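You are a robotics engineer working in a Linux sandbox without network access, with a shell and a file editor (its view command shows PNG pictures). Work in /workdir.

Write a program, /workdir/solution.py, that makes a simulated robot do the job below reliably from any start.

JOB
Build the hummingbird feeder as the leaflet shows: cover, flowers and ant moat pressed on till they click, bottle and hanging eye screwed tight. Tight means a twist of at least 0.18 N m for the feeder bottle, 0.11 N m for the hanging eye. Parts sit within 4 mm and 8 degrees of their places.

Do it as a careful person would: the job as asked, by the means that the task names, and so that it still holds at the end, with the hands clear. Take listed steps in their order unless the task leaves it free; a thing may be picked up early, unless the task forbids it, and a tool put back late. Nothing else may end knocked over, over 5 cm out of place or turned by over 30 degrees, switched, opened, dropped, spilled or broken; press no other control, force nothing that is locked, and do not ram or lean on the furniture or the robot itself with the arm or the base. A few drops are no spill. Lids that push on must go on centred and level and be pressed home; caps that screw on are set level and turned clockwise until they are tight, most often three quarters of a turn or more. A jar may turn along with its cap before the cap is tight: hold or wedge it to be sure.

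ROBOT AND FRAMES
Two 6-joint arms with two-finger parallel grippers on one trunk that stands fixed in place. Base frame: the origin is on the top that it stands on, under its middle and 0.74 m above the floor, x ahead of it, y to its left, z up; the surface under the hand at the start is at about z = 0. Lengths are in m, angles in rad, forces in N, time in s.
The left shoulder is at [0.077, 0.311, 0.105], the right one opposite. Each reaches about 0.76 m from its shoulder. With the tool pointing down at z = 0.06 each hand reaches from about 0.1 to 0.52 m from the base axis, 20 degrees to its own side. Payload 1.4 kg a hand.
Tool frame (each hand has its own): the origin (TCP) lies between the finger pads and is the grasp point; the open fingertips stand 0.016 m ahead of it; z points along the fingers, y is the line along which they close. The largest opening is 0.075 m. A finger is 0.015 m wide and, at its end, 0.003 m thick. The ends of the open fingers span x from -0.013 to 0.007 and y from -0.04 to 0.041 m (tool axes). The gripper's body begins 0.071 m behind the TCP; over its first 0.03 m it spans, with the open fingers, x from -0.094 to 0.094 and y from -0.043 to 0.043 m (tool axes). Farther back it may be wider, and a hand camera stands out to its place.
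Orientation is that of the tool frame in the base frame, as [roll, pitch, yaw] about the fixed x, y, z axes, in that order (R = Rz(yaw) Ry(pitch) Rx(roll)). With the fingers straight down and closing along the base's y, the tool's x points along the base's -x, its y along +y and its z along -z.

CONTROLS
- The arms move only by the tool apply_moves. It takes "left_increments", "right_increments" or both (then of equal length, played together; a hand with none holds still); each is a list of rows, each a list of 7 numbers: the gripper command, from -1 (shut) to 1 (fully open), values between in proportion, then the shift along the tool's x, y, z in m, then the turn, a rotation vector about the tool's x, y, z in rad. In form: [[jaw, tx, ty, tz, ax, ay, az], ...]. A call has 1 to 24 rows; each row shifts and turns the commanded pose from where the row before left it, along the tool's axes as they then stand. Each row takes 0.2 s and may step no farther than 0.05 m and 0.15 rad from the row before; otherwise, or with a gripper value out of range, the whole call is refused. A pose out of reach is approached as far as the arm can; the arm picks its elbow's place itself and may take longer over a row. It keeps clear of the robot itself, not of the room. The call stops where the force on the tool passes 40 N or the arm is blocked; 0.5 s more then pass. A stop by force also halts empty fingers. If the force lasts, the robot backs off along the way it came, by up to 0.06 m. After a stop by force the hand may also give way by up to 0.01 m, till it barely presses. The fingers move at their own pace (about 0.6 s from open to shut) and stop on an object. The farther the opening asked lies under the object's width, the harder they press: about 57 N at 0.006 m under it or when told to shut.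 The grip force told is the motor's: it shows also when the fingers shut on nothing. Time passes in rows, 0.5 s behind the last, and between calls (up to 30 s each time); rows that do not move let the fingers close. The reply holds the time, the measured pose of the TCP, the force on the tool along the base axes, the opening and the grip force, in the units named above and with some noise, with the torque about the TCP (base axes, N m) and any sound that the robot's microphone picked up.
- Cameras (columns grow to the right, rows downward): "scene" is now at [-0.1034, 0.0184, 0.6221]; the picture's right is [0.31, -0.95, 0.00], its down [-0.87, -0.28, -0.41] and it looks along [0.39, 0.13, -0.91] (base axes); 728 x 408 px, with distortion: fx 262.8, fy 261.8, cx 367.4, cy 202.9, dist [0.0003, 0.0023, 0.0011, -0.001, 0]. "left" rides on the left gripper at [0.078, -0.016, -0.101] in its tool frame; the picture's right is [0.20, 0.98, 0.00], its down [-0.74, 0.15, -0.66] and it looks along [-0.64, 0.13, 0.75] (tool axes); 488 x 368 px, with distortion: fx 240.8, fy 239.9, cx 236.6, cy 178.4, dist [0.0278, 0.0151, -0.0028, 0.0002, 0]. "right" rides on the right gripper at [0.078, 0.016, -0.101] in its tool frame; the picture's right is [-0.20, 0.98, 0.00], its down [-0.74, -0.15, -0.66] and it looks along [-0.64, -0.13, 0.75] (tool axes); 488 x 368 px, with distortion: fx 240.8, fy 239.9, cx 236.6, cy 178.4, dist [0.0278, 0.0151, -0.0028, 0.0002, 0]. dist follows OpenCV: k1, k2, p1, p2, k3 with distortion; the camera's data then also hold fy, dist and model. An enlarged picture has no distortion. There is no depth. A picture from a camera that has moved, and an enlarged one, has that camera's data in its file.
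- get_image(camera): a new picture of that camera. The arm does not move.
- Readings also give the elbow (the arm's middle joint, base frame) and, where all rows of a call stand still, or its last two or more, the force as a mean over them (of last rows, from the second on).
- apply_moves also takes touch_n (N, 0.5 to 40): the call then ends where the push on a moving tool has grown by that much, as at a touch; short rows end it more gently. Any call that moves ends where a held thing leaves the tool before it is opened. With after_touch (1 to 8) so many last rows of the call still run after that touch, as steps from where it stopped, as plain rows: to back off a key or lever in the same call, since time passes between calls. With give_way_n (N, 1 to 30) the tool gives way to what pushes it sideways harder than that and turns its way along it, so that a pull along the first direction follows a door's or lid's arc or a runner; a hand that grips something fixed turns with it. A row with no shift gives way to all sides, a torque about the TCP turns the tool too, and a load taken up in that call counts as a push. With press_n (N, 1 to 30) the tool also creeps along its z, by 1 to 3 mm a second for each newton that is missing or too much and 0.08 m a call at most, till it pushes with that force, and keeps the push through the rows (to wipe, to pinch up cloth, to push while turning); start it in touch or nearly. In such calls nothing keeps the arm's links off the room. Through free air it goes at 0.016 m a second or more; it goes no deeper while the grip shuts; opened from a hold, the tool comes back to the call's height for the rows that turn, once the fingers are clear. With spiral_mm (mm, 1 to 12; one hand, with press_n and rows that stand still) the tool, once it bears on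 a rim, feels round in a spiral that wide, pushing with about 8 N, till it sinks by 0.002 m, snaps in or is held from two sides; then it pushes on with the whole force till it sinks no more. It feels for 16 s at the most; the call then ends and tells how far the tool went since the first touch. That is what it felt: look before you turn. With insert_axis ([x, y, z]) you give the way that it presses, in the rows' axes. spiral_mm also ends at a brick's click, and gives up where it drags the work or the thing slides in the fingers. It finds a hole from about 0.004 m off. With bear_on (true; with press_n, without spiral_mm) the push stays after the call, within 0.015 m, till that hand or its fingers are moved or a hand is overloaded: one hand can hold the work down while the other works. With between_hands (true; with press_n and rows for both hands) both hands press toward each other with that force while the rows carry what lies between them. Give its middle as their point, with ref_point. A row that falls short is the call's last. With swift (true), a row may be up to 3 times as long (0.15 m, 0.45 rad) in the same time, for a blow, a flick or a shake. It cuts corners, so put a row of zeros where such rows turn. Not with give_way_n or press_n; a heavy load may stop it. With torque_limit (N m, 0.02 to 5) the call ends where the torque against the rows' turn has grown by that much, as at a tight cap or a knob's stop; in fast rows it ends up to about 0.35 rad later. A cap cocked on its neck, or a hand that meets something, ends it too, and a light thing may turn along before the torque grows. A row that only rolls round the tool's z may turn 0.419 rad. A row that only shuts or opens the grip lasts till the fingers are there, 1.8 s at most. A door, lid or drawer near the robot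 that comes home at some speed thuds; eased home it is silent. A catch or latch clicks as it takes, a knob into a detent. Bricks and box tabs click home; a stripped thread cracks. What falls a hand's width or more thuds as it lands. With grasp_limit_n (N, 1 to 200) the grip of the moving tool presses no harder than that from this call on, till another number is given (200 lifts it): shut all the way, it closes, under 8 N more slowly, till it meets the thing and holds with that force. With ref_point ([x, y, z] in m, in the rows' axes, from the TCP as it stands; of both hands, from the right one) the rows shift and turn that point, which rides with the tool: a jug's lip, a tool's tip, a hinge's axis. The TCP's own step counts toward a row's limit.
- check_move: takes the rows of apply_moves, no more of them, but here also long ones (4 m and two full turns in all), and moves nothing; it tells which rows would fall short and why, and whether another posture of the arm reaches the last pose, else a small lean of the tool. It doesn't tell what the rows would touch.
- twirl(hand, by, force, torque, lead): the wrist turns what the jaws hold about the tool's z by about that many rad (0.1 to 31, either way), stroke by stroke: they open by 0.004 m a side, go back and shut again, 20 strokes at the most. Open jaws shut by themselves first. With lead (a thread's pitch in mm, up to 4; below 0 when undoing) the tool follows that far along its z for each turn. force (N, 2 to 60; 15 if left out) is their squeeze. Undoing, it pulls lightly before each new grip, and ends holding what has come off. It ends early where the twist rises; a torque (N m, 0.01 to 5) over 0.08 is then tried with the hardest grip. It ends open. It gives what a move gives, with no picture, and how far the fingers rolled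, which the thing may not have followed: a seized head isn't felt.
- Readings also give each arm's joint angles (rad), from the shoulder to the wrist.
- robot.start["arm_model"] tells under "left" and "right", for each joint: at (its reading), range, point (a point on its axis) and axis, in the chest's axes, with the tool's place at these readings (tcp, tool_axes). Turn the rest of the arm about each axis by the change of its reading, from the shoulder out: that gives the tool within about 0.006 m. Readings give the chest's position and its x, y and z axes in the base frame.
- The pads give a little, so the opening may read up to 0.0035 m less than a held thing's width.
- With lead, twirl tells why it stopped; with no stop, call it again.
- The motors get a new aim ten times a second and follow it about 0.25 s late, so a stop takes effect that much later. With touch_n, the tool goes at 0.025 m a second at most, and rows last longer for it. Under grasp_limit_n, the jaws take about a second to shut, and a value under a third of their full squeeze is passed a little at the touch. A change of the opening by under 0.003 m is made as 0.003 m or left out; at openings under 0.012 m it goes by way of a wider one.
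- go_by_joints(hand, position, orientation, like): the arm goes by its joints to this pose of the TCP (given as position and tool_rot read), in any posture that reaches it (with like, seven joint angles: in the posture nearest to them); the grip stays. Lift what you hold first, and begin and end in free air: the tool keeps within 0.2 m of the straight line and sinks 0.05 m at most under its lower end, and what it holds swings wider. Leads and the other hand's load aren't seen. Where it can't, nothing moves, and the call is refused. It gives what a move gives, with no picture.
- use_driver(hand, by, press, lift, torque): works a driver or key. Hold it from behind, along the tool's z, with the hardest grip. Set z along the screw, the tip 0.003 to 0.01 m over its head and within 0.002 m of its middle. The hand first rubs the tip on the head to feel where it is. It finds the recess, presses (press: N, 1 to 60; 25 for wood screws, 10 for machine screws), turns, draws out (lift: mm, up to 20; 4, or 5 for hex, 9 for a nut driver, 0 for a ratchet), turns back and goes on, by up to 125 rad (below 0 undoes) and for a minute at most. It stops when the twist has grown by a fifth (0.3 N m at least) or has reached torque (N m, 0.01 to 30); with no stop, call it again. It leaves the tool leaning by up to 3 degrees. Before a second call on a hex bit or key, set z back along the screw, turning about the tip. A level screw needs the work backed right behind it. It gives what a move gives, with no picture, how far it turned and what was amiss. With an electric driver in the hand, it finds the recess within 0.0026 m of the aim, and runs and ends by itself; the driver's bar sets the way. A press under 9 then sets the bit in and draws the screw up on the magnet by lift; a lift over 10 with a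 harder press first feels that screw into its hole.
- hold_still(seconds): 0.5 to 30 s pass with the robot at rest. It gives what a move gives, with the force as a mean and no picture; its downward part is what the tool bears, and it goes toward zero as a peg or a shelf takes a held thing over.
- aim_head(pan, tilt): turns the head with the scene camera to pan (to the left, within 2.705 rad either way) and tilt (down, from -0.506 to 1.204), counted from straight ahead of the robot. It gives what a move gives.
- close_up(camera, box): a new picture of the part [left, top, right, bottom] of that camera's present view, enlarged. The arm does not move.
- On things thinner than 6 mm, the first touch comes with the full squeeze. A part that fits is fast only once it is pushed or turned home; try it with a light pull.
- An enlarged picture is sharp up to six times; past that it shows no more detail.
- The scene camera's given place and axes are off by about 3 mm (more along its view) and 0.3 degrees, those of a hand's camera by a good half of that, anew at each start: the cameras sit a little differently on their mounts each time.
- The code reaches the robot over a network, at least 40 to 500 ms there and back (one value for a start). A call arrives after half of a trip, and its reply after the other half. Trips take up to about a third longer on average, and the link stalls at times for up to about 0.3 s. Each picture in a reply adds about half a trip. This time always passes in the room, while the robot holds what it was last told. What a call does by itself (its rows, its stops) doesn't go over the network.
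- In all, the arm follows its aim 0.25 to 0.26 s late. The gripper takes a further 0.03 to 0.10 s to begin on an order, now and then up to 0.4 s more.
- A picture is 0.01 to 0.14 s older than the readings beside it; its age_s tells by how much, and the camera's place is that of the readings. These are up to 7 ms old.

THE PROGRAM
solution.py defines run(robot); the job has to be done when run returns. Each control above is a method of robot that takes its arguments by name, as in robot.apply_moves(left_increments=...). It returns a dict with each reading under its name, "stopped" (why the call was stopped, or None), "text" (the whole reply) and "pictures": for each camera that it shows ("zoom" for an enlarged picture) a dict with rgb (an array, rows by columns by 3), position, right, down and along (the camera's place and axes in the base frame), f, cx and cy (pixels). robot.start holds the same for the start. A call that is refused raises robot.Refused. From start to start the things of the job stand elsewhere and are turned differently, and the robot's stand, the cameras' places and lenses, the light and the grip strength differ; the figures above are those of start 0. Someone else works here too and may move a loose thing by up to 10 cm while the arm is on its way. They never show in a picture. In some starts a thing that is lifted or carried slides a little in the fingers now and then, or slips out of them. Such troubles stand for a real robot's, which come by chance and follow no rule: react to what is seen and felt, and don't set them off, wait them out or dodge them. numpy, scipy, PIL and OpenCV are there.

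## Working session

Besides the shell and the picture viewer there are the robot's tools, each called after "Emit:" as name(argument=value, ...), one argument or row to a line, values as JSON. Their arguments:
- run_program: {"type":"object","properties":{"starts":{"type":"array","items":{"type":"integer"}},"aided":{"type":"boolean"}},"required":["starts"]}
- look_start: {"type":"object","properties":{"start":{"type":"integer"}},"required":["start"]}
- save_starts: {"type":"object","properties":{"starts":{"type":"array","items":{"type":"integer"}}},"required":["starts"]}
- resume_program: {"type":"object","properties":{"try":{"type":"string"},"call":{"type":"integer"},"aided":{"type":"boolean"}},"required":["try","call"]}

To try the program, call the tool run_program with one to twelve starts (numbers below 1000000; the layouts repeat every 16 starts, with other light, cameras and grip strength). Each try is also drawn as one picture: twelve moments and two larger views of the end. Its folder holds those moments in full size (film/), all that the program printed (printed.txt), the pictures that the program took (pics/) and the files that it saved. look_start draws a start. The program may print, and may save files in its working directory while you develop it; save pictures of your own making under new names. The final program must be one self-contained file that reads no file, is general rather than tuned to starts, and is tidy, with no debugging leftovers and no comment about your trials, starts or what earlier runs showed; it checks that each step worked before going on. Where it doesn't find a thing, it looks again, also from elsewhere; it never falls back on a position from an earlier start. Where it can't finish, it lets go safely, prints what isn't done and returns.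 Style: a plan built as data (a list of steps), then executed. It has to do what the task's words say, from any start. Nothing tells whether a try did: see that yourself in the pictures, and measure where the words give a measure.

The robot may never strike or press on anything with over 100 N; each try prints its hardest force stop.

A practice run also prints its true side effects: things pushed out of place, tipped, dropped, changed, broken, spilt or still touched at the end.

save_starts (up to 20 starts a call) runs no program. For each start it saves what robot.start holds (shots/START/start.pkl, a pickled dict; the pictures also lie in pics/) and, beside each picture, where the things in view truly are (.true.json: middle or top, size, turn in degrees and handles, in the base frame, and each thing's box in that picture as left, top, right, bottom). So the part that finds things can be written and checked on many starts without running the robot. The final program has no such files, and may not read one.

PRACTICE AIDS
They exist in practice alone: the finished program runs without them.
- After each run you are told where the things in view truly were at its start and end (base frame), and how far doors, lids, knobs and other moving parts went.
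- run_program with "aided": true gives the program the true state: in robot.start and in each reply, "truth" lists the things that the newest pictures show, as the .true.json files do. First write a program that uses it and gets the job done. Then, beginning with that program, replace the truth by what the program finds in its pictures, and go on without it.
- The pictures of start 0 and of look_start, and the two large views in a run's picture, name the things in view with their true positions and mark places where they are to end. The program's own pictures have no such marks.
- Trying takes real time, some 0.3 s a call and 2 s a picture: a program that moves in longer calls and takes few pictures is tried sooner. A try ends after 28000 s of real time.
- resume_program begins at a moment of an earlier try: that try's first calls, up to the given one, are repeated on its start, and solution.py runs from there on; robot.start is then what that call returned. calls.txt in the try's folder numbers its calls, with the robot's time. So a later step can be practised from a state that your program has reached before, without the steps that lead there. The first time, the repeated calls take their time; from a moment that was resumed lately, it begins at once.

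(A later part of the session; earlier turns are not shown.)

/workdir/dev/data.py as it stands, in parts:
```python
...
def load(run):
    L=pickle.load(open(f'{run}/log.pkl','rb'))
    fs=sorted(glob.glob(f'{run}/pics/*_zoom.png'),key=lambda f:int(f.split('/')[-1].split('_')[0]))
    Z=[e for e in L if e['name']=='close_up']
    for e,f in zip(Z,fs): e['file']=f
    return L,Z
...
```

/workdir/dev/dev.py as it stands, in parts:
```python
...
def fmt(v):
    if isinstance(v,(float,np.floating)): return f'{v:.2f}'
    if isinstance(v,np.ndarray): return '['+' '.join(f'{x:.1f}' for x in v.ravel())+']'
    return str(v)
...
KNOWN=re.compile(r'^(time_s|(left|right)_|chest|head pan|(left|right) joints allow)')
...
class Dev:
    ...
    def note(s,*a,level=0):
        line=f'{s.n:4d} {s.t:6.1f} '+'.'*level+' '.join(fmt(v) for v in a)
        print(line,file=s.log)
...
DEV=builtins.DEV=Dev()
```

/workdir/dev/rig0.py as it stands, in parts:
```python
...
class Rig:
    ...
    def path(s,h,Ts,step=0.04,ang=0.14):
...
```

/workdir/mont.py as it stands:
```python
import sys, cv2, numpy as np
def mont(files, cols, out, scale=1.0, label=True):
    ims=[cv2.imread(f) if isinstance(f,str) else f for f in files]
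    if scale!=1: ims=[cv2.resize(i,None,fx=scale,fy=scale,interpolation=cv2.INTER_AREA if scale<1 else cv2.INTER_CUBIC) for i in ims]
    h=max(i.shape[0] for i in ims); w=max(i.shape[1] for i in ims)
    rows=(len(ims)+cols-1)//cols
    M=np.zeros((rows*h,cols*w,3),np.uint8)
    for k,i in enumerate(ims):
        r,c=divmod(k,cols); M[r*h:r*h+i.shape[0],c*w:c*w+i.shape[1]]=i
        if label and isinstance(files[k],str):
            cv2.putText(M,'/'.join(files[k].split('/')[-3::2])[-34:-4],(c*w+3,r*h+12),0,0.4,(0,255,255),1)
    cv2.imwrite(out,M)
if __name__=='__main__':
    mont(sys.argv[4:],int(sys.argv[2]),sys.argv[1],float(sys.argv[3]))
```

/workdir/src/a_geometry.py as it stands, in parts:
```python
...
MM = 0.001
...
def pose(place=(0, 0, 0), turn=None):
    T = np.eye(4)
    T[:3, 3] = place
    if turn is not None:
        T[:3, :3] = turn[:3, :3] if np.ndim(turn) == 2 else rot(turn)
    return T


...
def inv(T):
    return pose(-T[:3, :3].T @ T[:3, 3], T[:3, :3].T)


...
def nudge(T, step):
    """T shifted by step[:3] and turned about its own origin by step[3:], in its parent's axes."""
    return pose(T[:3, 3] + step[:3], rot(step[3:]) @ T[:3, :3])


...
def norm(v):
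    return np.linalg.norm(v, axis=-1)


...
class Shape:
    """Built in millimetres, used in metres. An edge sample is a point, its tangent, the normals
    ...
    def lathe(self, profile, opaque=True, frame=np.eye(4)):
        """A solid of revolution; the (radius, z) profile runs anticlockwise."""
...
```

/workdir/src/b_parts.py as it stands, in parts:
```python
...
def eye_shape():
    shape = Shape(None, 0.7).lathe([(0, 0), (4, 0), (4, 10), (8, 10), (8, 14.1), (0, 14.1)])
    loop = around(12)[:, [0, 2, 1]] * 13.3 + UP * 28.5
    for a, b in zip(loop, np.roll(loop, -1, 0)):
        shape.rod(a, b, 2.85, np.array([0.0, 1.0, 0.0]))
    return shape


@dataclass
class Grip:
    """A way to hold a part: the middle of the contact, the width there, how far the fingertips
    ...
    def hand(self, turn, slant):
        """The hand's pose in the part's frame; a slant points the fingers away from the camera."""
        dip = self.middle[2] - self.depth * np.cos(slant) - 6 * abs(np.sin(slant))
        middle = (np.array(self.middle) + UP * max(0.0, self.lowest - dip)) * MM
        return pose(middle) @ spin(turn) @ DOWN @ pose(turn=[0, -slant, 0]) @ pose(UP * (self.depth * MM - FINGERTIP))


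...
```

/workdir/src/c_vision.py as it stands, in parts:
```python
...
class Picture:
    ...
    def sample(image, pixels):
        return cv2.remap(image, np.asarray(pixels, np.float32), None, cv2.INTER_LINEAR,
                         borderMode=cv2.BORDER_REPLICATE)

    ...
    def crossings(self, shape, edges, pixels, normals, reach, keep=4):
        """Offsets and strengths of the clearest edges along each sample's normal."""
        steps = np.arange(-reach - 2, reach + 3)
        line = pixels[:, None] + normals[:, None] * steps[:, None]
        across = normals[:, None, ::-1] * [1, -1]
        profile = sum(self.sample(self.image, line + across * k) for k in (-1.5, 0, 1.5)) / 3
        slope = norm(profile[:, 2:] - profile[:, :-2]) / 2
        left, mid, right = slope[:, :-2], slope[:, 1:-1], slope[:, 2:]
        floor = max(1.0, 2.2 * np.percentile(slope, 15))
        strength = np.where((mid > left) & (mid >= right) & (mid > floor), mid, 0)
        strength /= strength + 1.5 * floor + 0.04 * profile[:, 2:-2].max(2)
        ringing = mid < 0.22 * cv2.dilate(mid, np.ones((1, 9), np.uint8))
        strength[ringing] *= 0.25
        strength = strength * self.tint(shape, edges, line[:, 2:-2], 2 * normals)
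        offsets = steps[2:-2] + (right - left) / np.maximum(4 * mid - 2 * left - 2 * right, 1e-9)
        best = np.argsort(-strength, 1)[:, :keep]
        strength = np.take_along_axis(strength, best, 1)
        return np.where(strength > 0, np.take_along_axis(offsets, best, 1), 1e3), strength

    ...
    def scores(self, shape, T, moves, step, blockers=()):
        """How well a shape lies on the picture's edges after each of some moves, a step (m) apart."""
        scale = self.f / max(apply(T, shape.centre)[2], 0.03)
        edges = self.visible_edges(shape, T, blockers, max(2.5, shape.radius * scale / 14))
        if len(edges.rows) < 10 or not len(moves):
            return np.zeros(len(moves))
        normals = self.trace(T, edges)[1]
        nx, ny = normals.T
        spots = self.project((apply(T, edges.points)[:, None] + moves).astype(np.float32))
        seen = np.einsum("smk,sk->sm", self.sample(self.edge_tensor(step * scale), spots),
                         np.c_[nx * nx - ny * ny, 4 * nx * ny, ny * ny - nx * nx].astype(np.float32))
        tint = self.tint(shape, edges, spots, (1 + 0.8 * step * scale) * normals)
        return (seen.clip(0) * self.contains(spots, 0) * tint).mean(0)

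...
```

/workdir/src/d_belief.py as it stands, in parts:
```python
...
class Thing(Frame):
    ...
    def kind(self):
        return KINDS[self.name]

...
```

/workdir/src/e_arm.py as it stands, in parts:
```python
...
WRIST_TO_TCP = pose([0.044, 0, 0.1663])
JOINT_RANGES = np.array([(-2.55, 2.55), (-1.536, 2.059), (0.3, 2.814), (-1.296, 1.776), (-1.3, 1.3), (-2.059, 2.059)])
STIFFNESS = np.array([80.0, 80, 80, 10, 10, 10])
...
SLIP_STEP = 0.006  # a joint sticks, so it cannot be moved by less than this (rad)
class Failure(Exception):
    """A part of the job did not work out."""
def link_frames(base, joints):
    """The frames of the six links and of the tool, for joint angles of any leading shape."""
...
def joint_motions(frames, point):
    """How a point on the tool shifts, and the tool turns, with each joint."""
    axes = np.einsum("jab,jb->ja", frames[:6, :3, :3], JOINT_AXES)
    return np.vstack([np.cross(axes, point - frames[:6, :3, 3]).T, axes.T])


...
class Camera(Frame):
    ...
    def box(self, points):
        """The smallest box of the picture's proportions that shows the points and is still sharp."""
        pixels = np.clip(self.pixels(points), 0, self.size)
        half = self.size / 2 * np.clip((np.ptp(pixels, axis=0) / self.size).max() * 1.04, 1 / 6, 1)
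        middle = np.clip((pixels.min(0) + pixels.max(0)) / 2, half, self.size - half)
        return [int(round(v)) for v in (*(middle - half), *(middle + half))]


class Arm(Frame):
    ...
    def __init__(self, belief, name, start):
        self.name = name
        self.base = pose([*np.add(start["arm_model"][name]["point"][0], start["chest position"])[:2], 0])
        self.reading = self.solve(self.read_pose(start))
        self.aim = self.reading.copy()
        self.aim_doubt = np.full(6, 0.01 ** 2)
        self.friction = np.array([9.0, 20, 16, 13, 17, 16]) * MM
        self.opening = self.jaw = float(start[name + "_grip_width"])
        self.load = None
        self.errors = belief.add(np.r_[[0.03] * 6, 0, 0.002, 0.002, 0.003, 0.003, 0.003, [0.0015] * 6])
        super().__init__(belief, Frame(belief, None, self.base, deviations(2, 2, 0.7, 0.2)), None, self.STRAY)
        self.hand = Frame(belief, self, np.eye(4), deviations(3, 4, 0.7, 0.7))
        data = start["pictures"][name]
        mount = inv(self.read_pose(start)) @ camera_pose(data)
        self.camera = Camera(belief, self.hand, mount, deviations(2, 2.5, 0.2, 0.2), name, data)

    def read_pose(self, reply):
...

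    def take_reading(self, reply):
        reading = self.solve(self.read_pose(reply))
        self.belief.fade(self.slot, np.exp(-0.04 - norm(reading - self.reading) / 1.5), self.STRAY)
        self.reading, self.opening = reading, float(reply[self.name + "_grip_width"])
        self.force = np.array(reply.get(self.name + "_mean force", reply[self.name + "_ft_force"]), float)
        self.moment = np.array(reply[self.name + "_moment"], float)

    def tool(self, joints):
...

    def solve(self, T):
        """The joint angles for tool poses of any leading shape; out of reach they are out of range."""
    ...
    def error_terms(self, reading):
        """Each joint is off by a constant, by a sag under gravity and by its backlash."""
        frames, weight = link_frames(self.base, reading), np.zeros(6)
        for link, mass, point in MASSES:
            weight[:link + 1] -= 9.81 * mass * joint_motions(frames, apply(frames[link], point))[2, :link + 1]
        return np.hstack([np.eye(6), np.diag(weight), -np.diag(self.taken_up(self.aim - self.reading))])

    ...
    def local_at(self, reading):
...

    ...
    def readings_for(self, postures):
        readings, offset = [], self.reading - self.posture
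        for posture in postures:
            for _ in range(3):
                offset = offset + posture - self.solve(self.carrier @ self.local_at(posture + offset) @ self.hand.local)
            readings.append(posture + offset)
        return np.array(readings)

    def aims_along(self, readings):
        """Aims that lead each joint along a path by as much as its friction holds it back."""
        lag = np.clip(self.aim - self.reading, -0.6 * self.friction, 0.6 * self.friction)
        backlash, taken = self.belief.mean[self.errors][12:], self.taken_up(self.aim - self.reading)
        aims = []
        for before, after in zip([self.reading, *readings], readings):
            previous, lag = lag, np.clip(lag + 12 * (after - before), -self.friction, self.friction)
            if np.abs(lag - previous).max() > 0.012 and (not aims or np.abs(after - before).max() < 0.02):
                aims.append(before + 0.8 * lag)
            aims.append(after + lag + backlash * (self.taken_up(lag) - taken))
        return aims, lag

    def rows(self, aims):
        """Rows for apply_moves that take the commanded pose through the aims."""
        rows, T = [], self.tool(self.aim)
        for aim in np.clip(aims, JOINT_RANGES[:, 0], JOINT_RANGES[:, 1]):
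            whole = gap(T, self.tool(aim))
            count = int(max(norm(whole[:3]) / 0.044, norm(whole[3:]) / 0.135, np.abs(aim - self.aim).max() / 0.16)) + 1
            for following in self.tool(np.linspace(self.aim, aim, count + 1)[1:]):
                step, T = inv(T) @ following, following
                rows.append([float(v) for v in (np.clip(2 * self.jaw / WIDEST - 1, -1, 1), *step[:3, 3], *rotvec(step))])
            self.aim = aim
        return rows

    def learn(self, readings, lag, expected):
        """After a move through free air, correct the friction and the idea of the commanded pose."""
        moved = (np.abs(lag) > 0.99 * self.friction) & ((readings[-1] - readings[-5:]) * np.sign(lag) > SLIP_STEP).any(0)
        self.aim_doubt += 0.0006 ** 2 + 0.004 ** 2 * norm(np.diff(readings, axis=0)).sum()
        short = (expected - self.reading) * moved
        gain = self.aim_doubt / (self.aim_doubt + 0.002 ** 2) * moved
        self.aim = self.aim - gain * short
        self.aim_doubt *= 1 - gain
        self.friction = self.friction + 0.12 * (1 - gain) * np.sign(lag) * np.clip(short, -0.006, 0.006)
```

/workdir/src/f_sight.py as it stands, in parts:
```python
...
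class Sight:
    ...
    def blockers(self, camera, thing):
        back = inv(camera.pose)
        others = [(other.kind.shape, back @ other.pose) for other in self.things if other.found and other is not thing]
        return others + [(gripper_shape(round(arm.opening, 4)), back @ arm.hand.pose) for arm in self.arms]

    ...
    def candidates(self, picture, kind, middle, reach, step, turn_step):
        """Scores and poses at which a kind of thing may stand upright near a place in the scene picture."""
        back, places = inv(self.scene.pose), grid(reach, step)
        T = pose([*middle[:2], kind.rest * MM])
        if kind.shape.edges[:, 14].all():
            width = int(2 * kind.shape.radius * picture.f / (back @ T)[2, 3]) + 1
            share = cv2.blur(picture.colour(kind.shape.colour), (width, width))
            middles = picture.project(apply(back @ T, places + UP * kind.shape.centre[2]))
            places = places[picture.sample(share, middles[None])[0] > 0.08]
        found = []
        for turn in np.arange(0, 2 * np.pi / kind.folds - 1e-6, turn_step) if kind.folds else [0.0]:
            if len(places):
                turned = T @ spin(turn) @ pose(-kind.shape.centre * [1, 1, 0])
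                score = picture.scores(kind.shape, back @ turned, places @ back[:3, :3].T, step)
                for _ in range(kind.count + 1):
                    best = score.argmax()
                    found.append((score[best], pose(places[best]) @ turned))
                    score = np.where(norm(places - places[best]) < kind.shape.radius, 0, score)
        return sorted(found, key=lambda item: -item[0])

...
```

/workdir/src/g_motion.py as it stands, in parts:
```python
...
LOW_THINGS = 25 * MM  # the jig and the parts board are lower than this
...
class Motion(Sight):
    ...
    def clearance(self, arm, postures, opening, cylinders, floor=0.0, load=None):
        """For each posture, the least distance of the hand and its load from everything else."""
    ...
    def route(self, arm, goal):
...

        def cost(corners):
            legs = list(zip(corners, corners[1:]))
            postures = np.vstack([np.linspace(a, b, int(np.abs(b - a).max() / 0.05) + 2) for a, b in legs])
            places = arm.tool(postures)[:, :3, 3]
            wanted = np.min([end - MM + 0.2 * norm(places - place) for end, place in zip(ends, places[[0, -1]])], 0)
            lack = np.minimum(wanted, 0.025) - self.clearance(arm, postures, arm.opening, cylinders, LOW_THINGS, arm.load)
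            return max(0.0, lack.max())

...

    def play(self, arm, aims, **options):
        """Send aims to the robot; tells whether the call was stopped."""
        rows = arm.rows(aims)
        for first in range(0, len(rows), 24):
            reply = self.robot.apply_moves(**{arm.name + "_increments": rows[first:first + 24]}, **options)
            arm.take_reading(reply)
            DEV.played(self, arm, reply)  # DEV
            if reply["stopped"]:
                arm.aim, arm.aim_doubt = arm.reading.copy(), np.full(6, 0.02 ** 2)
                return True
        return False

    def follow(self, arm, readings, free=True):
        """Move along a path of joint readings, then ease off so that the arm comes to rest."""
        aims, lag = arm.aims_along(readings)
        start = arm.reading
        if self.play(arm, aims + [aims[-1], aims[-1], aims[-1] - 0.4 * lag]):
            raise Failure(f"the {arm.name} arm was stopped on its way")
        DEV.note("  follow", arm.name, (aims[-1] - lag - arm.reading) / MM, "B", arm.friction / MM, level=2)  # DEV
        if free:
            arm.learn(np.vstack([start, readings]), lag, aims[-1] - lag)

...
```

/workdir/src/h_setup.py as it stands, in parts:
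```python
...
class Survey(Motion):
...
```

```bash
cd /workdir && cut -c1-170 runs/008_start0/log.txt
```

```text
   1    2.6 ..  follow left [-5.2 11.7 0.7 -5.5 -3.0 -2.9] B [9.0 20.0 16.0 13.0 17.0 16.0]
   2    5.3 ..  follow right [-0.3 7.5 -2.9 -5.4 -0.4 -1.7] B [9.0 20.0 16.0 13.0 17.0 16.0]
   3   10.3 ..  follow left [10.6 -2.1 -6.0 1.5 1.6 11.0] B [9.0 20.0 16.0 13.0 17.0 16.0]
   5   17.4 ..  follow right [-9.6 2.8 -17.8 12.6 -6.1 12.5] B [9.0 20.0 16.0 13.0 17.0 16.0]
  32   18.6 candidate dish 0.72 [292.5 147.5 20.0] 0.82 1427
  33   18.6 candidate cover 0.83 [190.0 -142.5 14.0] 0.91 1050
  34   18.6 candidate moat 0.78 [287.5 -310.0 16.8] 0.87 496
  35   18.6 candidate valve 0.75 [297.5 2.5 9.0] 0.88 409
  36   18.6 candidate bottle 0.28 [387.5 472.5 58.5] 0.57 815
  37   18.6 candidate perch 0.78 [420.0 -152.5 4.8] 0.96 161
  38   18.6 candidate perch 0.72 [345.0 -77.5 4.8] 0.97 158
  39   18.6 candidate perch 0.68 [325.0 -217.5 4.8] 0.95 184
  40   18.6 candidate perch 0.60 [402.5 -12.5 4.8] 0.97 152
  41   18.6 candidate flower 0.53 [300.0 345.0 15.5] 0.47 106
  42   18.6 candidate flower 0.49 [305.0 400.0 15.5] 0.50 113
  43   18.6 candidate flower 0.49 [310.0 452.5 15.5] 0.57 111
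  44   18.6 candidate flower 0.46 [317.5 507.5 15.5] 0.47 107
  45   18.6 candidate flower 0.25 [387.5 420.0 15.5] 0.37 101
  46   18.6 candidate flower 0.18 [747.5 387.5 15.5] 0.37 91
  47   18.6 candidate ring 0.69 [375.0 360.0 23.0] 0.96 169
  48   18.6 candidate eye 0.63 [137.5 -190.0 24.9] 0.51 147
  49   18.6 candidate eye 0.62 [95.0 262.5 24.9] 0.49 149
  50   18.6 candidate eye 0.61 [92.5 -205.0 24.9] 0.40 160
  51   18.6 candidate eye 0.61 [-5.0 -40.0 24.9] 0.71 144
  52   63.5 ..  follow left [1.2 -5.8 20.2 -5.0 -4.7 -5.1] B [9.1 19.9 16.1 13.0 17.0 15.9]
  53   66.3 ..  follow right [7.4 -13.2 15.9 -0.2 5.5 -5.1] B [9.0 20.0 16.1 13.1 17.0 16.0]
  80   67.6 candidate flower 0.57 [305.0 400.0 15.5] 0.56 102
  81   67.6 candidate flower 0.55 [297.5 345.0 15.5] 0.46 92
  82   67.6 candidate flower 0.49 [315.0 510.0 15.5] 0.50 102
  83   67.6 candidate flower 0.22 [385.0 422.5 15.5] 0.37 90
  84   67.6 candidate flower 0.18 [747.5 382.5 15.5] 0.34 87
  85   67.6 candidate flower 0.13 [707.5 425.0 15.5] 0.31 81
  86   67.6 candidate flower 0.13 [687.5 422.5 15.5] 0.25 90
  87   67.6 candidate flower 0.13 [670.0 405.0 15.5] 0.30 90
  88   78.3 ..  follow left [-0.5 33.6 -26.9 16.7 15.6 0.1] B [9.1 19.9 16.1 13.0 17.0 15.9]
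  89   82.8 ..  follow right [-5.2 26.9 -31.8 7.3 -1.4 -3.7] B [8.8 20.0 15.9 13.1 17.0 16.0]
 116   84.3 candidate flower 0.57 [297.5 345.0 15.5] 0.46 119
 117   84.3 candidate flower 0.45 [317.5 510.0 15.5] 0.47 144
 118   84.3 candidate flower 0.28 [385.0 422.5 15.5] 0.34 125
 119   84.3 candidate flower 0.17 [737.5 390.0 15.5] 0.33 111
 120   84.3 candidate flower 0.15 [757.5 400.0 15.5] 0.35 109
 121   84.3 candidate flower 0.13 [692.5 435.0 15.5] 0.23 106
 121   84.3 missing ['flower', 'flower'] 141.85
 121   84.3 dish [290.4 146.8 20.0] -0.09
 121   84.3 cover [188.3 -145.9 14.1] 66.96
 121   84.3 moat [288.5 -315.1 16.6] 0.13
 121   84.3 valve [295.6 0.3 9.0] -1.38
 121   84.3 bottle [387.8 474.9 58.2] 0.78
 121   84.3 perch [419.0 -154.8 4.9] -161.98
 121   84.3 perch [344.7 -80.0 4.8] 175.00
 121   84.3 perch [323.1 -221.5 4.8] 159.22
 121   84.3 perch [403.3 -14.7 4.9] 172.49
 121   84.3 flower [309.5 456.5 15.5] 53.49
 121   84.3 flower [303.5 401.0 15.6] -6.89
 121   84.3 flower [692.5 428.0 15.5] 30.00
 121   84.3 flower [0.0 -0.0 9.5] 0.00
 121   84.3 ring [374.5 360.0 23.1] -0.32
 121   84.3 eye [3.3 -43.1 24.9] 0.58
 121   84.3 CHECKPOINT survey call 121
 123   97.8 ..  follow right [4.7 -6.0 24.8 -9.2 -4.4 4.0] B [8.7 20.0 15.9 13.1 17.0 16.0]
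 124   97.8 fingers right 0.99 [-1.3 -1.6 3.0 0.8 -4.6 0.8]
 125   97.8 .look right cover sup 0.90 876 sur 7 d [5.5 15.1 11.6] [-4.3 0.5 -3.5] at [188.1 -145.7 0.1] 0.12
 127  106.3 ..  follow right [5.7 8.8 -1.1 5.8 2.3 9.3] B [8.8 20.0 15.9 13.1 17.0 16.0]
 128  106.3 fingers right 0.98 [-1.2 -1.8 3.1 0.1 -5.7 0.3]
 129  106.3 .look right cover sup 0.93 910 sur 9 d [-8.3 4.4 -4.5] [0.7 -0.2 0.0] at [186.8 -145.9 0.1] 0.12
 131  114.5 ..  follow right [-11.7 -9.3 -6.1 9.5 -11.6 -20.4] B [8.8 20.0 15.9 13.1 17.0 16.0]
 132  114.5 fingers right 0.98 [-1.1 -1.7 3.1 0.4 -6.3 0.8]
 133  114.5 .look right cover sup 0.87 890 sur 18 d [5.1 -6.9 -1.1] [0.9 -0.8 -0.3] at [185.0 -144.6 0.2] 0.05
 135  123.0 !! apply_moves None right hand out of reach, approached as far as the arm can: row 9 (row 9: the arm can't take that pose from this posture; short by 0.004 m 
 136  126.0 ..  follow right [-70.2 314.8 334.3 418.1 -293.8 723.4] B [8.9 19.9 16.0 13.1 17.1 15.9]
 137  126.0 fingers right 0.99 [-1.1 -1.6 3.2 0.8 -6.6 1.3]
 138  126.0 .look right cover sup 0.00 0 sur 0 d [0.0 0.0 0.0] [0.0 0.0 0.0] at [184.9 -144.6 0.2] 0.05
 140  133.3 ..  follow right [0.4 30.7 -12.1 -18.4 -23.7 30.6] B [8.9 19.9 16.0 13.1 17.1 15.9]
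 141  133.3 fingers right 0.97 [-1.1 -1.6 3.2 0.8 -6.5 1.4]
 142  133.3 .look right dish sup 0.81 1479 sur 10 d [-3.5 10.2 3.9] [-0.9 -0.3 0.3] at [288.4 147.8 6.0] 0.12
 143  138.4 ..  follow right [1.1 3.3 18.7 1.2 -6.0 -4.1] B [8.9 20.0 16.1 13.2 17.1 15.8]
 144  138.4 fingers right 0.96 [-1.1 -1.6 3.2 0.9 -6.6 1.4]
 145  138.4 .look right dish sup 0.84 1449 sur 6 d [-2.6 -0.7 -0.4] [-0.4 -0.1 0.2] at [288.4 148.1 6.0] 0.17
 145  138.4 calibrated right [-40.4 4.5 -0.2 44.4 -61.8 16.9 0.0 0.9 2.1 3.0 -0.7 0.0 1.2 -0.2 -0.2 -0.2 -0.3 0.5] [7.0 -3.9 -0.2 -6.7 -12.9 -0.6] [-0.1 0.0 -0.4 -2.1 7.8
 148  153.3 ..  follow right [-0.2 -5.8 -2.1 -19.5 -10.7 -1.4] B [8.9 20.1 16.0 13.2 17.2 15.9]
 150  159.8 ..  follow left [7.9 -6.1 -16.9 5.3 -6.7 31.0] B [9.1 19.9 16.1 13.0 17.0 15.9]
 151  159.8 fingers left 1.00 [1.6 -0.0 -2.3 -1.5 -2.8 -1.1]
 152  159.8 .look left dish sup 0.71 1434 sur 7 d [-16.3 2.5 3.8] [-2.5 -2.5 -2.8] at [288.1 148.2 6.0] 0.13
 153  165.7 ..  follow left [-5.5 14.5 -4.7 8.2 7.9 -6.7] B [9.1 20.0 16.0 13.0 17.0 15.9]
 154  165.7 fingers left 0.98 [1.6 -0.1 -2.3 -2.1 -3.3 -1.7]
 155  165.7 .look left dish sup 0.86 1474 sur 11 d [-1.9 5.2 -8.3] [0.1 0.5 -0.1] at [286.7 148.6 6.0] 0.12
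 156  171.2 !! apply_moves None left hand out of reach, approached as far as the arm can: row 19 (row 19: joint 4 at its end (1 is at the shoulder); short by 0.007 m and 
 157  172.0 !! apply_moves None left hand out of reach, approached as far as the arm can: row 1 (row 1: the arm can't take that pose from this posture; short by 0.006 m a
 158  173.5 !! apply_moves None left hand out of reach, approached as far as the arm can: row 3 (row 3: joint 4 at its end (1 is at the shoulder); short by 0.013 m and 0.
 159  174.8 !! apply_moves None left hand out of reach, approached as far as the arm can: row 2 (row 2: the arm can't take that pose from this posture; short by 0.013 m a
 160  176.4 !! apply_moves None left hand out of reach, approached as far as the arm can: row 5 (row 5: joint 4 at its end (1 is at the shoulder); short by 0.011 m and 0.
 160  176.4 ..  follow left [-36174.5 -24839.0 0.1 -1413.8 -18110.6 34739.4] B [9.1 19.9 16.0 13.0 16.9 16.0]
 161  176.4 fingers left 0.98 [1.7 -0.1 -2.3 -2.1 -3.8 -1.5]
 162  176.4 .look left dish sup 0.13 524 sur 0 d [31.3 -18.1 3.3] [1.8 2.3 2.4] at [286.7 148.6 6.0] 0.12
```

```bash
cd /workdir && cat >> dev/dev.py <<'E'
def calls(run):
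    f=open(f'{run}/calls.pkl','rb');C={}
    while True:
        try: n,name,k,r=pickle.load(f)
        except Exception: return C
        C[n]=(name,k,r)
E
cat > tmp/a.py <<'E'
import sys;sys.path.insert(0,'/workdir/dev')
from dev import *
C=calls('runs/008_start0')
for n in (134,135,156):
    r=C[n][2];h='right' if n<140 else 'left';print(n,len(C[n][1][h+'_increments']),r[h+'_joint angles'],r[h+'_position'],[l for l in r['text'].split('\n') if not KNOWN.match(l)],[k for k in r if not KNOWN.match(k)])
E
python3 tmp/a.py; ls runs/008_start0 runs/008_start0/pics | head -30; P=runs/008_start0/pics; ls $P/*zoom.png | sed -n '30p;35,37p;41p'; python3 mont.py tmp/b.png 2 0.9 $(ls $P/*zoom.png | sed -n '30p;35p')
```

```text
134 24 [0.382, -1.004, 0.0, 1.946, 0.981, 1.232, 0.382] [0.1801, -0.1759, 0.3232] [] ['stopped', 'text']
135 24 [0.749, -1.094, 0.0, 1.885, 0.834, 1.499, 0.67] [0.1453, -0.1671, 0.3938] ["right hand out of reach, approached as far as the arm can: row 9 (row 9: the arm can't take that pose from this posture; short by 0.004 m and 0.017 rad)"] ['stopped', 'text', 'right hand out of reach, approached as far as the arm can']
156 24 [1.068, -1.204, 0.0, 2.189, 1.141, 2.217, -0.038] [0.1952, 0.2647, 0.2395] ['left hand out of reach, approached as far as the arm can: row 19 (row 19: joint 4 at its end (1 is at the shoulder); short by 0.007 m and 0.035 rad)'] ['stopped', 'text', 'left hand out of reach, approached as far as the arm can']
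runs/008_start0:
calls.pkl
calls.txt
cp_survey.pkl
film
film.png
fits
log.txt
pics
printed.txt
solution.py

runs/008_start0/pics:
000_left.json
000_left.png
000_right.json
000_right.png
000_scene.json
000_scene.png
010_zoom.json
010_zoom.png
011_zoom.json
011_zoom.png
012_zoom.json
012_zoom.png
013_zoom.json
013_zoom.png
015_zoom.json
015_zoom.png
016_zoom.json
runs/008_start0/pics/045_zoom.png
runs/008_start0/pics/050_zoom.png
runs/008_start0/pics/052_zoom.png
runs/008_start0/pics/053_zoom.png
runs/008_start0/pics/057_zoom.png
```

View /workdir/tmp/b.png

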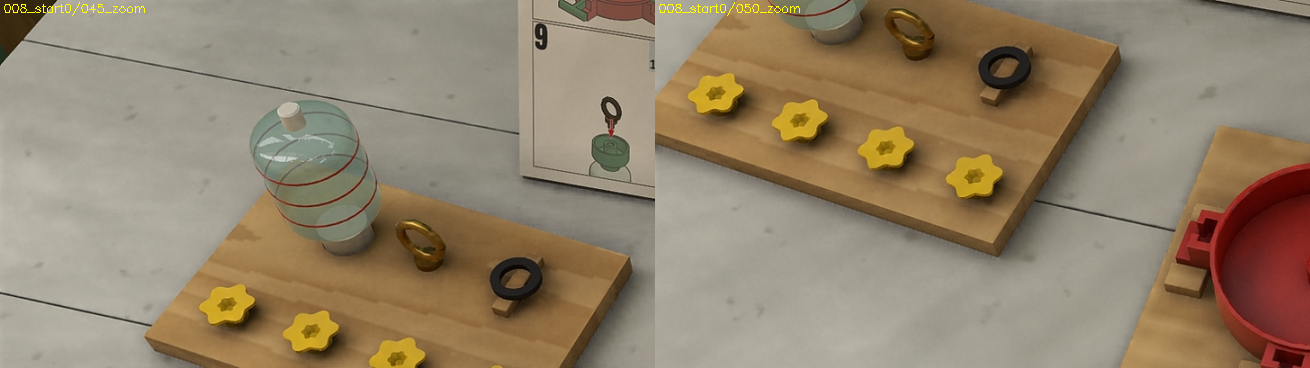

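```bash
cd /workdir && cat > dev/ed.py <<'E'
def sub(file,*pairs):
    p='/workdir/'+file;s=open(p).read()
    for a,b in zip(pairs[::2],pairs[1::2]):
        if isinstance(a,tuple):
            i=s.index(a[0]);j=s.index(a[1],i+1) if a[1] else len(s);s=s[:i]+b+s[j:]
        else:
            assert s.count(a)>=1,('missing',a);s=s.replace(a,b)
    open(p,'w').write(s)
E
PYTHONPATH=dev python3 - <<'E'
from ed import sub
sub('src/e_arm.py',
'''        self.aim = self.reading.copy()
        self.aim_doubt = np.full(6, 0.01 ** 2)
        self.friction = np.array([9.0, 20, 16, 13, 17, 16]) * MM
''','''        self.droop = np.zeros(6)
        self.friction = np.array([0.009, 0.02, 0.016, 0.013, 0.017, 0.016])
        self.doubt = np.diag([0.0] * 6 + [0.005] * 6 + [0.004] * 6) ** 2
        self.lose_aim()
''',
'''    def take_reading(''','''    def lose_aim(self):
        """The robot's commanded pose is unknown, except that it is near the reading."""
        frames = link_frames(self.base, self.reading)
        J = joint_motions(frames, np.zeros(3))
        self.aim = self.reading.copy()
        self.doubt[:6] = self.doubt[:, :6] = 0
        self.doubt[:6, :6] = J @ J.T * 0.012 ** 2

    @property
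    def lag(self):
        return self.aim - self.droop - self.reading

    def take_reading(''',
'self.aim - self.reading','self.lag',
'aims.append(before + 0.8 * lag)','aims.append(before + self.droop + 0.8 * lag)',
'aims.append(after + lag +','aims.append(after + self.droop + lag +',
('    def learn(',None),'''    def learn(self, readings, lag, expected):
        """After a move through free air, correct the commanded pose, the droop and the friction."""
        went_on = ((readings[-1] - readings[-5:]) * np.sign(lag) > SLIP_STEP).any(0)
        moved = went_on & (np.abs(lag) > 0.99 * self.friction)
        to_joints = np.linalg.inv(joint_motions(link_frames(self.base, self.aim), np.zeros(3)))
        H = np.hstack([-to_joints, np.eye(6), np.diag(np.sign(lag))])[moved]
        way = 0.1 + norm(np.diff(readings, axis=0)).sum()
        self.doubt += np.diag([0.0] * 6 + [0.0015] * 6 + [0.0008] * 6) ** 2 * way
        gain = self.doubt @ H.T @ np.linalg.inv(H @ self.doubt @ H.T + np.eye(len(H)) * 0.002 ** 2)
        change = gain @ np.clip(expected - self.reading, -0.03, 0.03)[moved]
        self.doubt -= gain @ H @ self.doubt
        self.aim, self.droop = self.aim + to_joints @ change[:6], self.droop + change[6:12]
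        self.friction = np.clip(self.friction + change[12:], 0.004, 0.04)
''',
'(-1.536, 2.059)','(-0.85, 2.059)',
'''                offset = offset + posture - self.solve(self.carrier @ self.local_at(posture + offset) @ self.hand.local)
''','''                reached = self.solve(self.carrier @ self.local_at(posture + offset) @ self.hand.local)
                offset = np.clip(offset + posture - reached, -0.2, 0.2)
''',
'np.abs(aim - self.aim).max() / 0.16)) + 1','np.abs(aim - self.aim).max() / 0.14)) + 1')
sub('src/g_motion.py',
('        def cost(corners):','    def play('),'''        def rated(corners):
            legs = zip(corners, corners[1:])
            postures = np.vstack([np.linspace(a, b, int(np.abs(b - a).max() / 0.05) + 2) for a, b in legs])
            places = arm.tool(postures)[:, :3, 3]
            wanted = np.min([end + 0.2 * norm(places - place) for end, place in zip(ends, places[[0, -1]])], 0)
            free = self.clearance(arm, postures, arm.opening, cylinders, LOW_THINGS, arm.load)
            lack = np.maximum(np.minimum(wanted, 0.028) - free - 3 * MM, 0)
            return 200 * (lack.max() + lack.mean()) + norm(np.diff(corners, axis=0)).sum(), lack.max(), corners

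        best = rated(np.linspace(start, goal, 4))
        for _ in range(250):
            if not best[1]:
                break
            corners = best[2].copy()
            corners[1:3] += self.random.normal([0, -0.7, -0.2, 0, 0, 0], 0.5, (2, 6)) * self.random.choice([0.05, 0.12, 0.3])
            corners[1:3] = np.clip(corners[1:3], JOINT_RANGES[:, 0] + 0.14, JOINT_RANGES[:, 1] - 0.14)
            best = min(best, rated(corners), key=lambda item: item[0])
        DEV.note("route", best[0], best[1] / MM, _, level=2)  # DEV
        if best[1] > 0.012:
            raise Failure(f"the {arm.name} arm has no clear way")
        return best[2]

''',
'''            if reply["stopped"]:
                arm.aim, arm.aim_doubt = arm.reading.copy(), np.full(6, 0.02 ** 2)
''','''            if reply["stopped"] or "out of reach" in reply["text"]:
                arm.lose_aim()
''',
'(aims[-1] - lag - arm.reading) / MM, "B", arm.friction / MM,','(aims[-1] - lag - arm.droop - arm.reading) / MM, "B", arm.friction / MM, "c", arm.droop / MM,',
'lag, aims[-1] - lag)','lag, aims[-1] - lag - arm.droop)')
sub('src/c_vision.py',
'''    "black"''','''    "gold": (lambda r, g, b: 0.3 * r + 0.7 * g - b - np.maximum(np.abs(r - g - 0.25) - 0.2, 0) * 3, 0.45, 0.80),
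    "black"''',
'''        profile = sum(self.sample(self.image, line + across * k) for k in (-1.5, 0, 1.5)) / 3
''','''        lanes = [self.sample(self.image, line + across * k) for k in (-1.5, 0, 1.5)]
        profile = sum(lanes) / 3
''',
'''        ringing =''','''        strength *= mid ** 2 / (mid ** 2 + 0.6 * norm(lanes[2] - lanes[0])[:, 2:-2] ** 2 + 1e-6)
        ringing =''',
'seen.clip(0)','seen.clip(-0.6)')
sub('src/b_parts.py','''@dataclass
class Grip:''','''BOARD_TOP = 14 * MM
BOARD = Shape(spacing=20).box((-60, 60), (-60, 60), (0, BOARD_TOP / MM - 0.3))


@dataclass
class Grip:''')
sub('src/f_sight.py',
'''        return others + [''','''        if thing.kind.entry and not thing.parent and 2 * MM < thing.pose[2, 3] < BOARD_TOP:
            others.append((BOARD, back @ pose([*thing.pose[:2, 3], 0])))
        return others + [''',
'''                score = picture.scores(kind.shape, back @ turned, places @ back[:3, :3].T, step)
''','''                score = picture.scores(kind.shape, back @ turned, places @ back[:3, :3].T, step, board)
''',
'''        found = []
        for turn''','''        found, board = [], [(BOARD, back @ pose([*middle[:2], 0]))] if kind.entry and kind.rest else []
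        for turn''')
sub('src/b_parts.py','shape = Shape(None, 0.7).lathe([(0, 0), (4, 0)','shape = Shape("gold", 0.7).lathe([(0, 0), (4, 0)')
E
cat > dev/tr.py <<'E'
# compare survey with the saved truth
import sys;sys.path.insert(0,'/workdir/dev')
from dev import *
import glob
for run in sys.argv[1:]:
    L=open(run+'/log.txt').read().split('\n')
    c={}
    for l in L:
        p=l.split()
        if len(p)>3 and p[2]=='candidate': c.setdefault(p[3],[]).append(p[4][1:]+'/'+p[-2].lstrip('0'))
    print(run.split('_')[-1],' '.join(k[:3]+':'+','.join(v[:6]) for k,v in c.items()))
    print('    cal',' '.join(l.split()[6][1:]+'/'+l.split()[9] for l in L if '.look' in l and 'scene' not in l),'fing',min([float(l.split()[4]) for l in L if ' fingers ' in l],default=None),'!!',sum('!!' in l for l in L))
E
```

```text
(no output)
```

Emit:
run_program(
  starts=[0,1,15],
)

```text
start 0: the program ran to its end; ended at 218 s after 179 calls; force stops 0; side effects: none; picture: runs/009_start0/film.png
truly, at the start (base frame, m): float valve middle [0.293, 0.004, 0.009], turned -90.0 degrees; perch middle [0.4, -0.011, 0.005], turned 173.0 degrees; perch middle [0.342, -0.076, 0.005], turned 175.0 degrees; perch middle [0.416, -0.151, 0.005], turned -162.0 degrees; perch middle [0.321, -0.217, 0.005], turned 159.0 degrees; sealing ring middle [0.371, 0.363, 0.023], turned -96.0 degrees; feeder cover middle [0.187, -0.142, 0.014], turned -113.0 degrees; flower port middle [0.312, 0.512, 0.016], turned -96.0 degrees; flower port middle [0.306, 0.457, 0.016], turned -96.0 degrees; flower port middle [0.3, 0.403, 0.016], turned -96.0 degrees; flower port middle [0.294, 0.348, 0.016], turned -96.0 degrees; feeder bottle middle [0.384, 0.477, 0.059], turned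 -96.0 degrees; ant moat middle [0.287, -0.311, 0.017], turned -99.0 degrees; hanging eye middle [0.378, 0.422, 0.026], turned -96.0 degrees; parts board middle [0.349, 0.433, 0.011], turned -96.0 degrees; feeder dish middle [0.288, 0.15, 0.02], turned -90.0 degrees
truly, at the end (base frame, m): float valve middle [0.293, 0.004, 0.009], turned -90.0 degrees; perch middle [0.4, -0.011, 0.005], turned 173.0 degrees; perch middle [0.342, -0.076, 0.005], turned 175.0 degrees; perch middle [0.416, -0.151, 0.005], turned -162.0 degrees; perch middle [0.321, -0.217, 0.005], turned 159.0 degrees; sealing ring middle [0.371, 0.363, 0.023], turned -96.0 degrees; feeder cover middle [0.187, -0.142, 0.014], turned -113.0 degrees; flower port middle [0.312, 0.512, 0.016], turned -96.0 degrees; flower port middle [0.306, 0.457, 0.016], turned -96.0 degrees; flower port middle [0.3, 0.403, 0.016], turned -96.0 degrees; flower port middle [0.294, 0.348, 0.016], turned -96.0 degrees; feeder bottle middle [0.384, 0.477, 0.059], turned -96.0 degrees; ant moat middle [0.287, -0.311, 0.017], turned -99.0 degrees; hanging eye middle [0.378, 0.422, 0.026], turned -96.0 degrees
missing ['flower'] 219.88
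305.21

start 1: the program ran to its end; ended at 218 s after 177 calls; force stops 0; side effects: none; picture: runs/009_start1/film.png
truly, at the start (base frame, m): float valve middle [0.146, 0.224, 0.009], turned -91.0 degrees; perch middle [0.218, 0.104, 0.005], turned -164.0 degrees; perch middle [0.296, -0.05, 0.005], turned 167.0 degrees; perch middle [0.433, 0.039, 0.005], turned 149.0 degrees; perch middle [0.332, -0.174, 0.005], turned 170.0 degrees; feeder cover middle [0.152, -0.047, 0.014], turned -66.0 degrees; flower port middle [0.225, 0.605, 0.016], turned -91.0 degrees; flower port middle [0.224, 0.55, 0.016], turned -91.0 degrees; flower port middle [0.223, 0.495, 0.016], turned -91.0 degrees; feeder bottle middle [0.3, 0.576, 0.059], turned -91.0 degrees; ant moat middle [0.184, -0.195, 0.017], turned -102.0 degrees; hanging eye middle [0.299, 0.521, 0.026], turned -91.0 degrees; leaflet middle [0.543, 0.352, 0.133], turned -93.0 degrees; feeder dish middle [0.288, 0.25, 0.02], turned -90.0 degrees; parts board middle [0.269, 0.529, 0.011], turned -91.0 degrees
truly, at the end (base frame, m): float valve middle [0.146, 0.224, 0.009], turned -91.0 degrees; perch middle [0.218, 0.104, 0.005], turned -164.0 degrees; perch middle [0.296, -0.05, 0.005], turned 167.0 degrees; perch middle [0.433, 0.039, 0.005], turned 149.0 degrees; perch middle [0.332, -0.174, 0.005], turned 170.0 degrees; sealing ring middle [0.298, 0.461, 0.023], turned -91.0 degrees; feeder cover middle [0.152, -0.047, 0.014], turned -66.0 degrees; flower port middle [0.225, 0.605, 0.016], turned -91.0 degrees; flower port middle [0.224, 0.55, 0.016], turned -91.0 degrees; flower port middle [0.223, 0.495, 0.016], turned -91.0 degrees; flower port middle [0.222, 0.44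, 0.016], turned -91.0 degrees; feeder bottle middle [0.3, 0.576, 0.059], turned -91.0 degrees; ant moat middle [0.184, -0.195, 0.017], turned -102.0 degrees; hanging eye middle [0.299, 0.521, 0.026], turned -91.0 degrees; parts board middle [0.269, 0.529, 0.011], turned -91.0 degrees
missing ['flower', 'flower'] 157.71
235.40

start 15: the program crashed; ended at 16 s after 5 calls; force stops 0; side effects: none; picture: runs/009_start15/film.png
truly, at the start (base frame, m): float valve middle [0.194, 0.198, 0.009], turned -113.0 degrees; perch middle [0.334, 0.039, 0.005], turned 142.0 degrees; perch middle [0.243, 0.095, 0.005], turned 130.0 degrees; perch middle [0.187, -0.105, 0.005], turned 144.0 degrees; perch middle [0.233, -0.192, 0.005], turned 107.0 degrees; sealing ring middle [0.528, 0.358, 0.023], turned -130.0 degrees; feeder cover middle [0.161, 0.023, 0.014], turned -135.0 degrees; flower port middle [0.561, 0.516, 0.016], turned -130.0 degrees; flower port middle [0.526, 0.473, 0.016], turned -130.0 degrees; flower port middle [0.491, 0.431, 0.016], turned -130.0 degrees; flower port middle [0.455, 0.389, 0.016], turned -130.0 degrees; feeder bottle middle [0.601, 0.446, 0.059], turned -130.0 degrees; ant moat middle [0.083, -0.084, 0.017], turned -96.0 degrees; hanging eye middle [0.566, 0.404, 0.026], turned -130.0 degrees; feeder dish middle [0.38, 0.185, 0.02], turned -135.0 degrees; parts board middle [0.548, 0.429, 0.011], turned -130.0 degrees
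truly, at the end (base frame, m): float valve middle [0.194, 0.198, 0.009], turned -113.0 degrees; perch middle [0.334, 0.039, 0.005], turned 142.0 degrees; perch middle [0.243, 0.095, 0.005], turned 130.0 degrees; perch middle [0.187, -0.105, 0.005], turned 144.0 degrees; perch middle [0.233, -0.192, 0.005], turned 107.0 degrees; sealing ring middle [0.528, 0.358, 0.023], turned -130.0 degrees; feeder cover middle [0.161, 0.023, 0.014], turned -135.0 degrees; flower port middle [0.561, 0.516, 0.016], turned -130.0 degrees; flower port middle [0.526, 0.473, 0.016], turned -130.0 degrees; flower port middle [0.491, 0.431, 0.016], turned -130.0 degrees; flower port middle [0.455, 0.389, 0.016], turned -130.0 degrees; feeder bottle middle [0.601, 0.446, 0.059], turned -130.0 degrees; ant moat middle [0.083, -0.084, 0.017], turned -96.0 degrees; hanging eye middle [0.566, 0.404, 0.026], turned -130.0 degrees
Traceback (most recent call last):
  File "solution.py", line 7, in run
    w.survey(deviations(5,0.5,0.3,8))
    ~~~~~~~~^^^^^^^^^^^^^^^^^^^^^^^^^
  File "/workdir/src/h_setup.py", line 24, in survey
    self.park(arm, swing)
    ~~~~~~~~~^^^^^^^^^^^^
  File "/workdir/src/g_motion.py", line 139, in park
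    self.travel(arm, goal)
    ~~~~~~~~~~~^^^^^^^^^^^
  File "/workdir/src/g_motion.py", line 126, in travel
    self.follow(arm, arm.readings_for(np.array([np.interp(along, lengths, joint) for joint in corners.T]).T))
    ~~~~~~~~~~~^^^^^^^^^^^^^^^^^^^^^^^^^^^^^^^^^^^^^^^^^^^^^^^^^^^^^^^^^^^^^^^^^^^^^^^^^^^^^^^^^^^^^^^^^^^^^^
  File "/workdir/src/g_motion.py", line 114, in follow
    raise Failure(f"the {arm.name} arm was stopped on its way")
e_arm.Failure: the right arm was stopped on its way
```

```bash
cd /workdir && python3 dev/tr.py runs/009* runs/010* 2>&1 | head; grep -h 'follow left' runs/009_start0/log.txt | cut -c1-150
```

```text
start0 dis:.68/.80 cov:.80/.89 moa:.76/.86 val:.70/.91 bot:.25/.52,.17/.11,.16/.13,.15/.10,.14/.10,.13/.10 per:.75/.94,.74/.94,.65/.93,.55/.95 flo:.56/.50,.55/.53,.53/.51,.50/.54,.24/.27,.19/.23 rin:.70/.94 eye:.48/.87
    cal .86/7 .92/9 .85/18 .92/2 .76/11 .79/2 .70/6 .72/9 .81/11 .82/4 .83/12 .82/2 fing 0.95 !! 0
start1 dis:.69/.79 cov:.77/.90 moa:.80/.85 val:.76/.94 bot:.21/.51,.16/.10,.14/.15,.14/.08,.13/.17,.13/.14 per:.82/.93,.76/.94,.71/.91,.71/.95 flo:.58/.53,.56/.55,.56/.53,.49/.52,.15/.24,.14/.19 rin:.70/.92 eye:.53/.88
    cal .89/4 .79/16 .83/13 .90/4 .77/5 .77/4 .71/1 .74/1 .74/2 .77/4 .88/5 .80/3 fing 0.9 !! 0
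start15 
    cal  fing None !! 1
Traceback (most recent call last):
  File "/workdir/dev/tr.py", line 6, in <module>
    L=open(run+'/log.txt').read().split('\n')
      ~~~~^^^^^^^^^^^^^^^^
```

```bash
cd /workdir && cat runs/009_start15/log.txt | cut -c1-260; cat > tmp/a.py <<'E'
import sys;sys.path.insert(0,'/workdir/dev')
from dev import *
from h_setup import *
for run,s in (('runs/009_start15',15),('runs/009_start0',0)):
  C=calls(run)
  class R: start=pickle.load(open(f'shots/{s}/start.pkl','rb'))
  w=Survey(R)
  for a in w.arms[1:] if s else w.arms[:1]:
    T0=a.read_pose(R.start);D=np.eye(4);rec=[]
    for n,(name,k,r) in C.items():
        if a.name+'_increments' in k:
            Ds=[]
            for row in k[a.name+'_increments']: D=D@pose(row[1:4],row[4:]);Ds.append(D)
            rec.append((n,Ds,a.solve(a.read_pose(r)),r[a.name+'_joint angles']))
    def res(x): return np.array([a.solve(nudge(T0,x)@Ds[-1])-q for n,Ds,q,_ in rec]).ravel()
    x=least_squares(res,np.zeros(6)).x if not s else np.zeros(6);print(fmt(x*1e3))
    for n,Ds,q,ja in rec: print(n,len(Ds),np.round(q,2),'lag',fmt((a.solve(nudge(T0,x)@Ds[-2 if 1<len(Ds)<24 else -1])-q)*1e3),'dir',fmt((a.solve(T0@Ds[-1])-a.solve(T0@Ds[max(-8,-len(Ds))]))*1e3))
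E
python3 tmp/a.py
```

```text
   1    2.7 ..  follow left [-1.9 0.3 1.0 -4.2 -3.8 -4.0] B [9.0 20.0 16.0 13.0 17.0 16.0] c [0.0 0.0 0.0 0.0 0.0 0.0]
   2    5.5 ..  follow right [2.8 12.6 4.6 -11.1 3.4 5.7] B [9.0 20.0 16.0 13.0 17.0 16.0] c [0.0 0.0 0.0 0.0 0.0 0.0]
   2    5.5 ..route 2.11 0.00 0
   4   12.7 ..  follow left [-1.0 0.7 -8.1 0.8 3.3 -1.4] B [9.0 19.9 15.9 13.2 17.0 16.0] c [0.0 0.2 -0.2 -0.4 0.0 0.0]
   4   12.7 ..route 2.24 0.00 0
   5   15.5 !! apply_moves stopped in row 11 (right hand): the arm was blocked; the commanded pose is now the measured one the right forearm leant on something, up to 43 N | stops so far: 1 | stopped in row 11 (right hand): the arm was blocked; the commanded p
[0.0 0.0 0.0 0.0 0.0 0.0]
2 10 [ 0.   -0.41  1.68  1.33 -0.03  0.01] lag [-6.2 -7.4 20.6 -24.1 -13.6 -10.3] dir [-0.8 -300.1 106.1 -165.7 -0.2 3.7]
5 24 [-0.5  -0.26  1.5   1.57 -0.12 -0.03] lag [-1488.1 562.6 -480.9 48.7 136.0 15.8] dir [-606.8 206.0 -192.0 86.3 5.5 -4.3]
[0.2 0.2 1.2 4.2 3.5 -0.1]
1 10 [ 0.55 -0.36  1.68  1.29 -0.08  0.54] lag [-19.5 -6.0 10.0 -14.9 -21.8 -20.1] dir [-26.6 -297.0 103.1 -162.8 -44.4 -6.4]
3 22 [ 1.99  0.3   1.03  1.61 -0.   -0.01] lag [9.5 14.5 -28.0 20.5 11.3 -17.0] dir [237.9 100.2 -100.9 49.6 6.6 -84.2]
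57 11 [ 2.42  0.31  1.    1.62  0.   -0.  ] lag [12.7 -26.5 -13.2 18.4 11.4 17.0] dir [211.5 -6.1 1.3 -3.4 -2.2 -2.7]
99 19 [ 1.3   0.28  1.03  1.6  -0.01  0.01] lag [-14.1 4.1 -4.7 2.4 -14.8 3.6] dir [-228.8 7.0 -4.3 4.6 5.8 -5.8]
156 24 [-0.61  0.15  1.39  1.58 -0.02 -0.01] lag [-8.5 -22.6 16.7 -11.3 -11.7 12.9] dir [-524.1 -40.8 99.0 -6.3 -2.9 -0.2]
157 3 [-0.61  0.15  1.39  1.58 -0.02 -0.01] lag [-9.4 -22.5 16.0 -11.7 -12.7 10.0] dir [4.4 6.9 -7.4 6.7 5.8 2.0]
160 24 [-0.23 -0.65  2.15  1.21  0.24 -1.9 ] lag [9.7 2.4 9.6 -14.4 13.5 -14.5] dir [90.0 -182.0 178.9 -87.1 62.1 -448.6]
161 2 [-0.23 -0.65  2.15  1.21  0.25 -1.91] lag [8.3 1.8 9.7 -14.1 11.6 -13.4] dir [-5.2 7.6 -7.1 6.5 -6.8 6.5]
164 17 [-1.17 -0.31  1.95  1.4  -0.65 -1.89] lag [-4.1 13.3 -16.3 9.0 -17.0 19.8] dir [-228.0 78.3 -44.2 45.5 -218.3 -4.5]
167 24 [-0.59 -0.77  1.86  1.3   0.04  0.24] lag [8.5 10.1 12.1 -19.1 15.6 41.4] dir [235.3 -5.3 145.3 -68.4 276.4 705.3]
168 18 [-0.06 -0.49  2.07  1.27  0.68  1.62] lag [9.9 10.7 15.5 10.3 13.5 20.7] dir [100.4 64.6 28.1 -1.8 120.1 247.5]
171 23 [-1.3   0.1   1.57  0.83  0.05  0.03] lag [-6.7 19.9 -17.3 -14.4 -9.8 -13.2] dir [-188.0 92.4 -73.9 -58.9 -92.7 -237.2]
174 24 [-1.62  0.58  0.95  1.49 -0.61 -1.71] lag [-3.1 23.0 -11.5 21.2 -21.5 -34.3] dir [-161.6 270.4 -249.7 398.4 -236.1 -648.9]
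175 6 [-1.65  0.62  0.89  1.6  -0.66 -1.88] lag [-5.2 25.2 -15.4 10.3 -17.9 -17.0] dir [-7.7 14.6 -21.9 36.0 -15.0 -59.8]
178 24 [ 0.31  0.41  1.02  1.53 -0.27 -0.87] lag [3.2 -24.8 7.6 12.3 13.2 29.0] dir [677.0 -73.4 21.4 44.1 166.9 355.9]
179 22 [2.03 0.33 0.97 1.58 0.04 0.03] lag [5.3 -30.2 6.3 -1.9 10.9 12.7] dir [242.5 -1.3 5.1 -0.7 31.4 116.3]
```

```bash
cd /workdir && ls runs/009_start15/film; python3 mont.py tmp/b.png 3 0.62 $(ls runs/009_start15/film/*.png | tail -3) $(for s in 15 1 2 3 4 5 6 7 8 10 11 12 13 14; do ls shots/$s/pics/*scene.png; done)
```

```text
00_0s.png
01_0s.png
02_5s.png
03_5s.png
04_5s.png
05_5s.png
06_11s.png
07_11s.png
08_11s.png
09_11s.png
10_16s.png
11_16s.png
```

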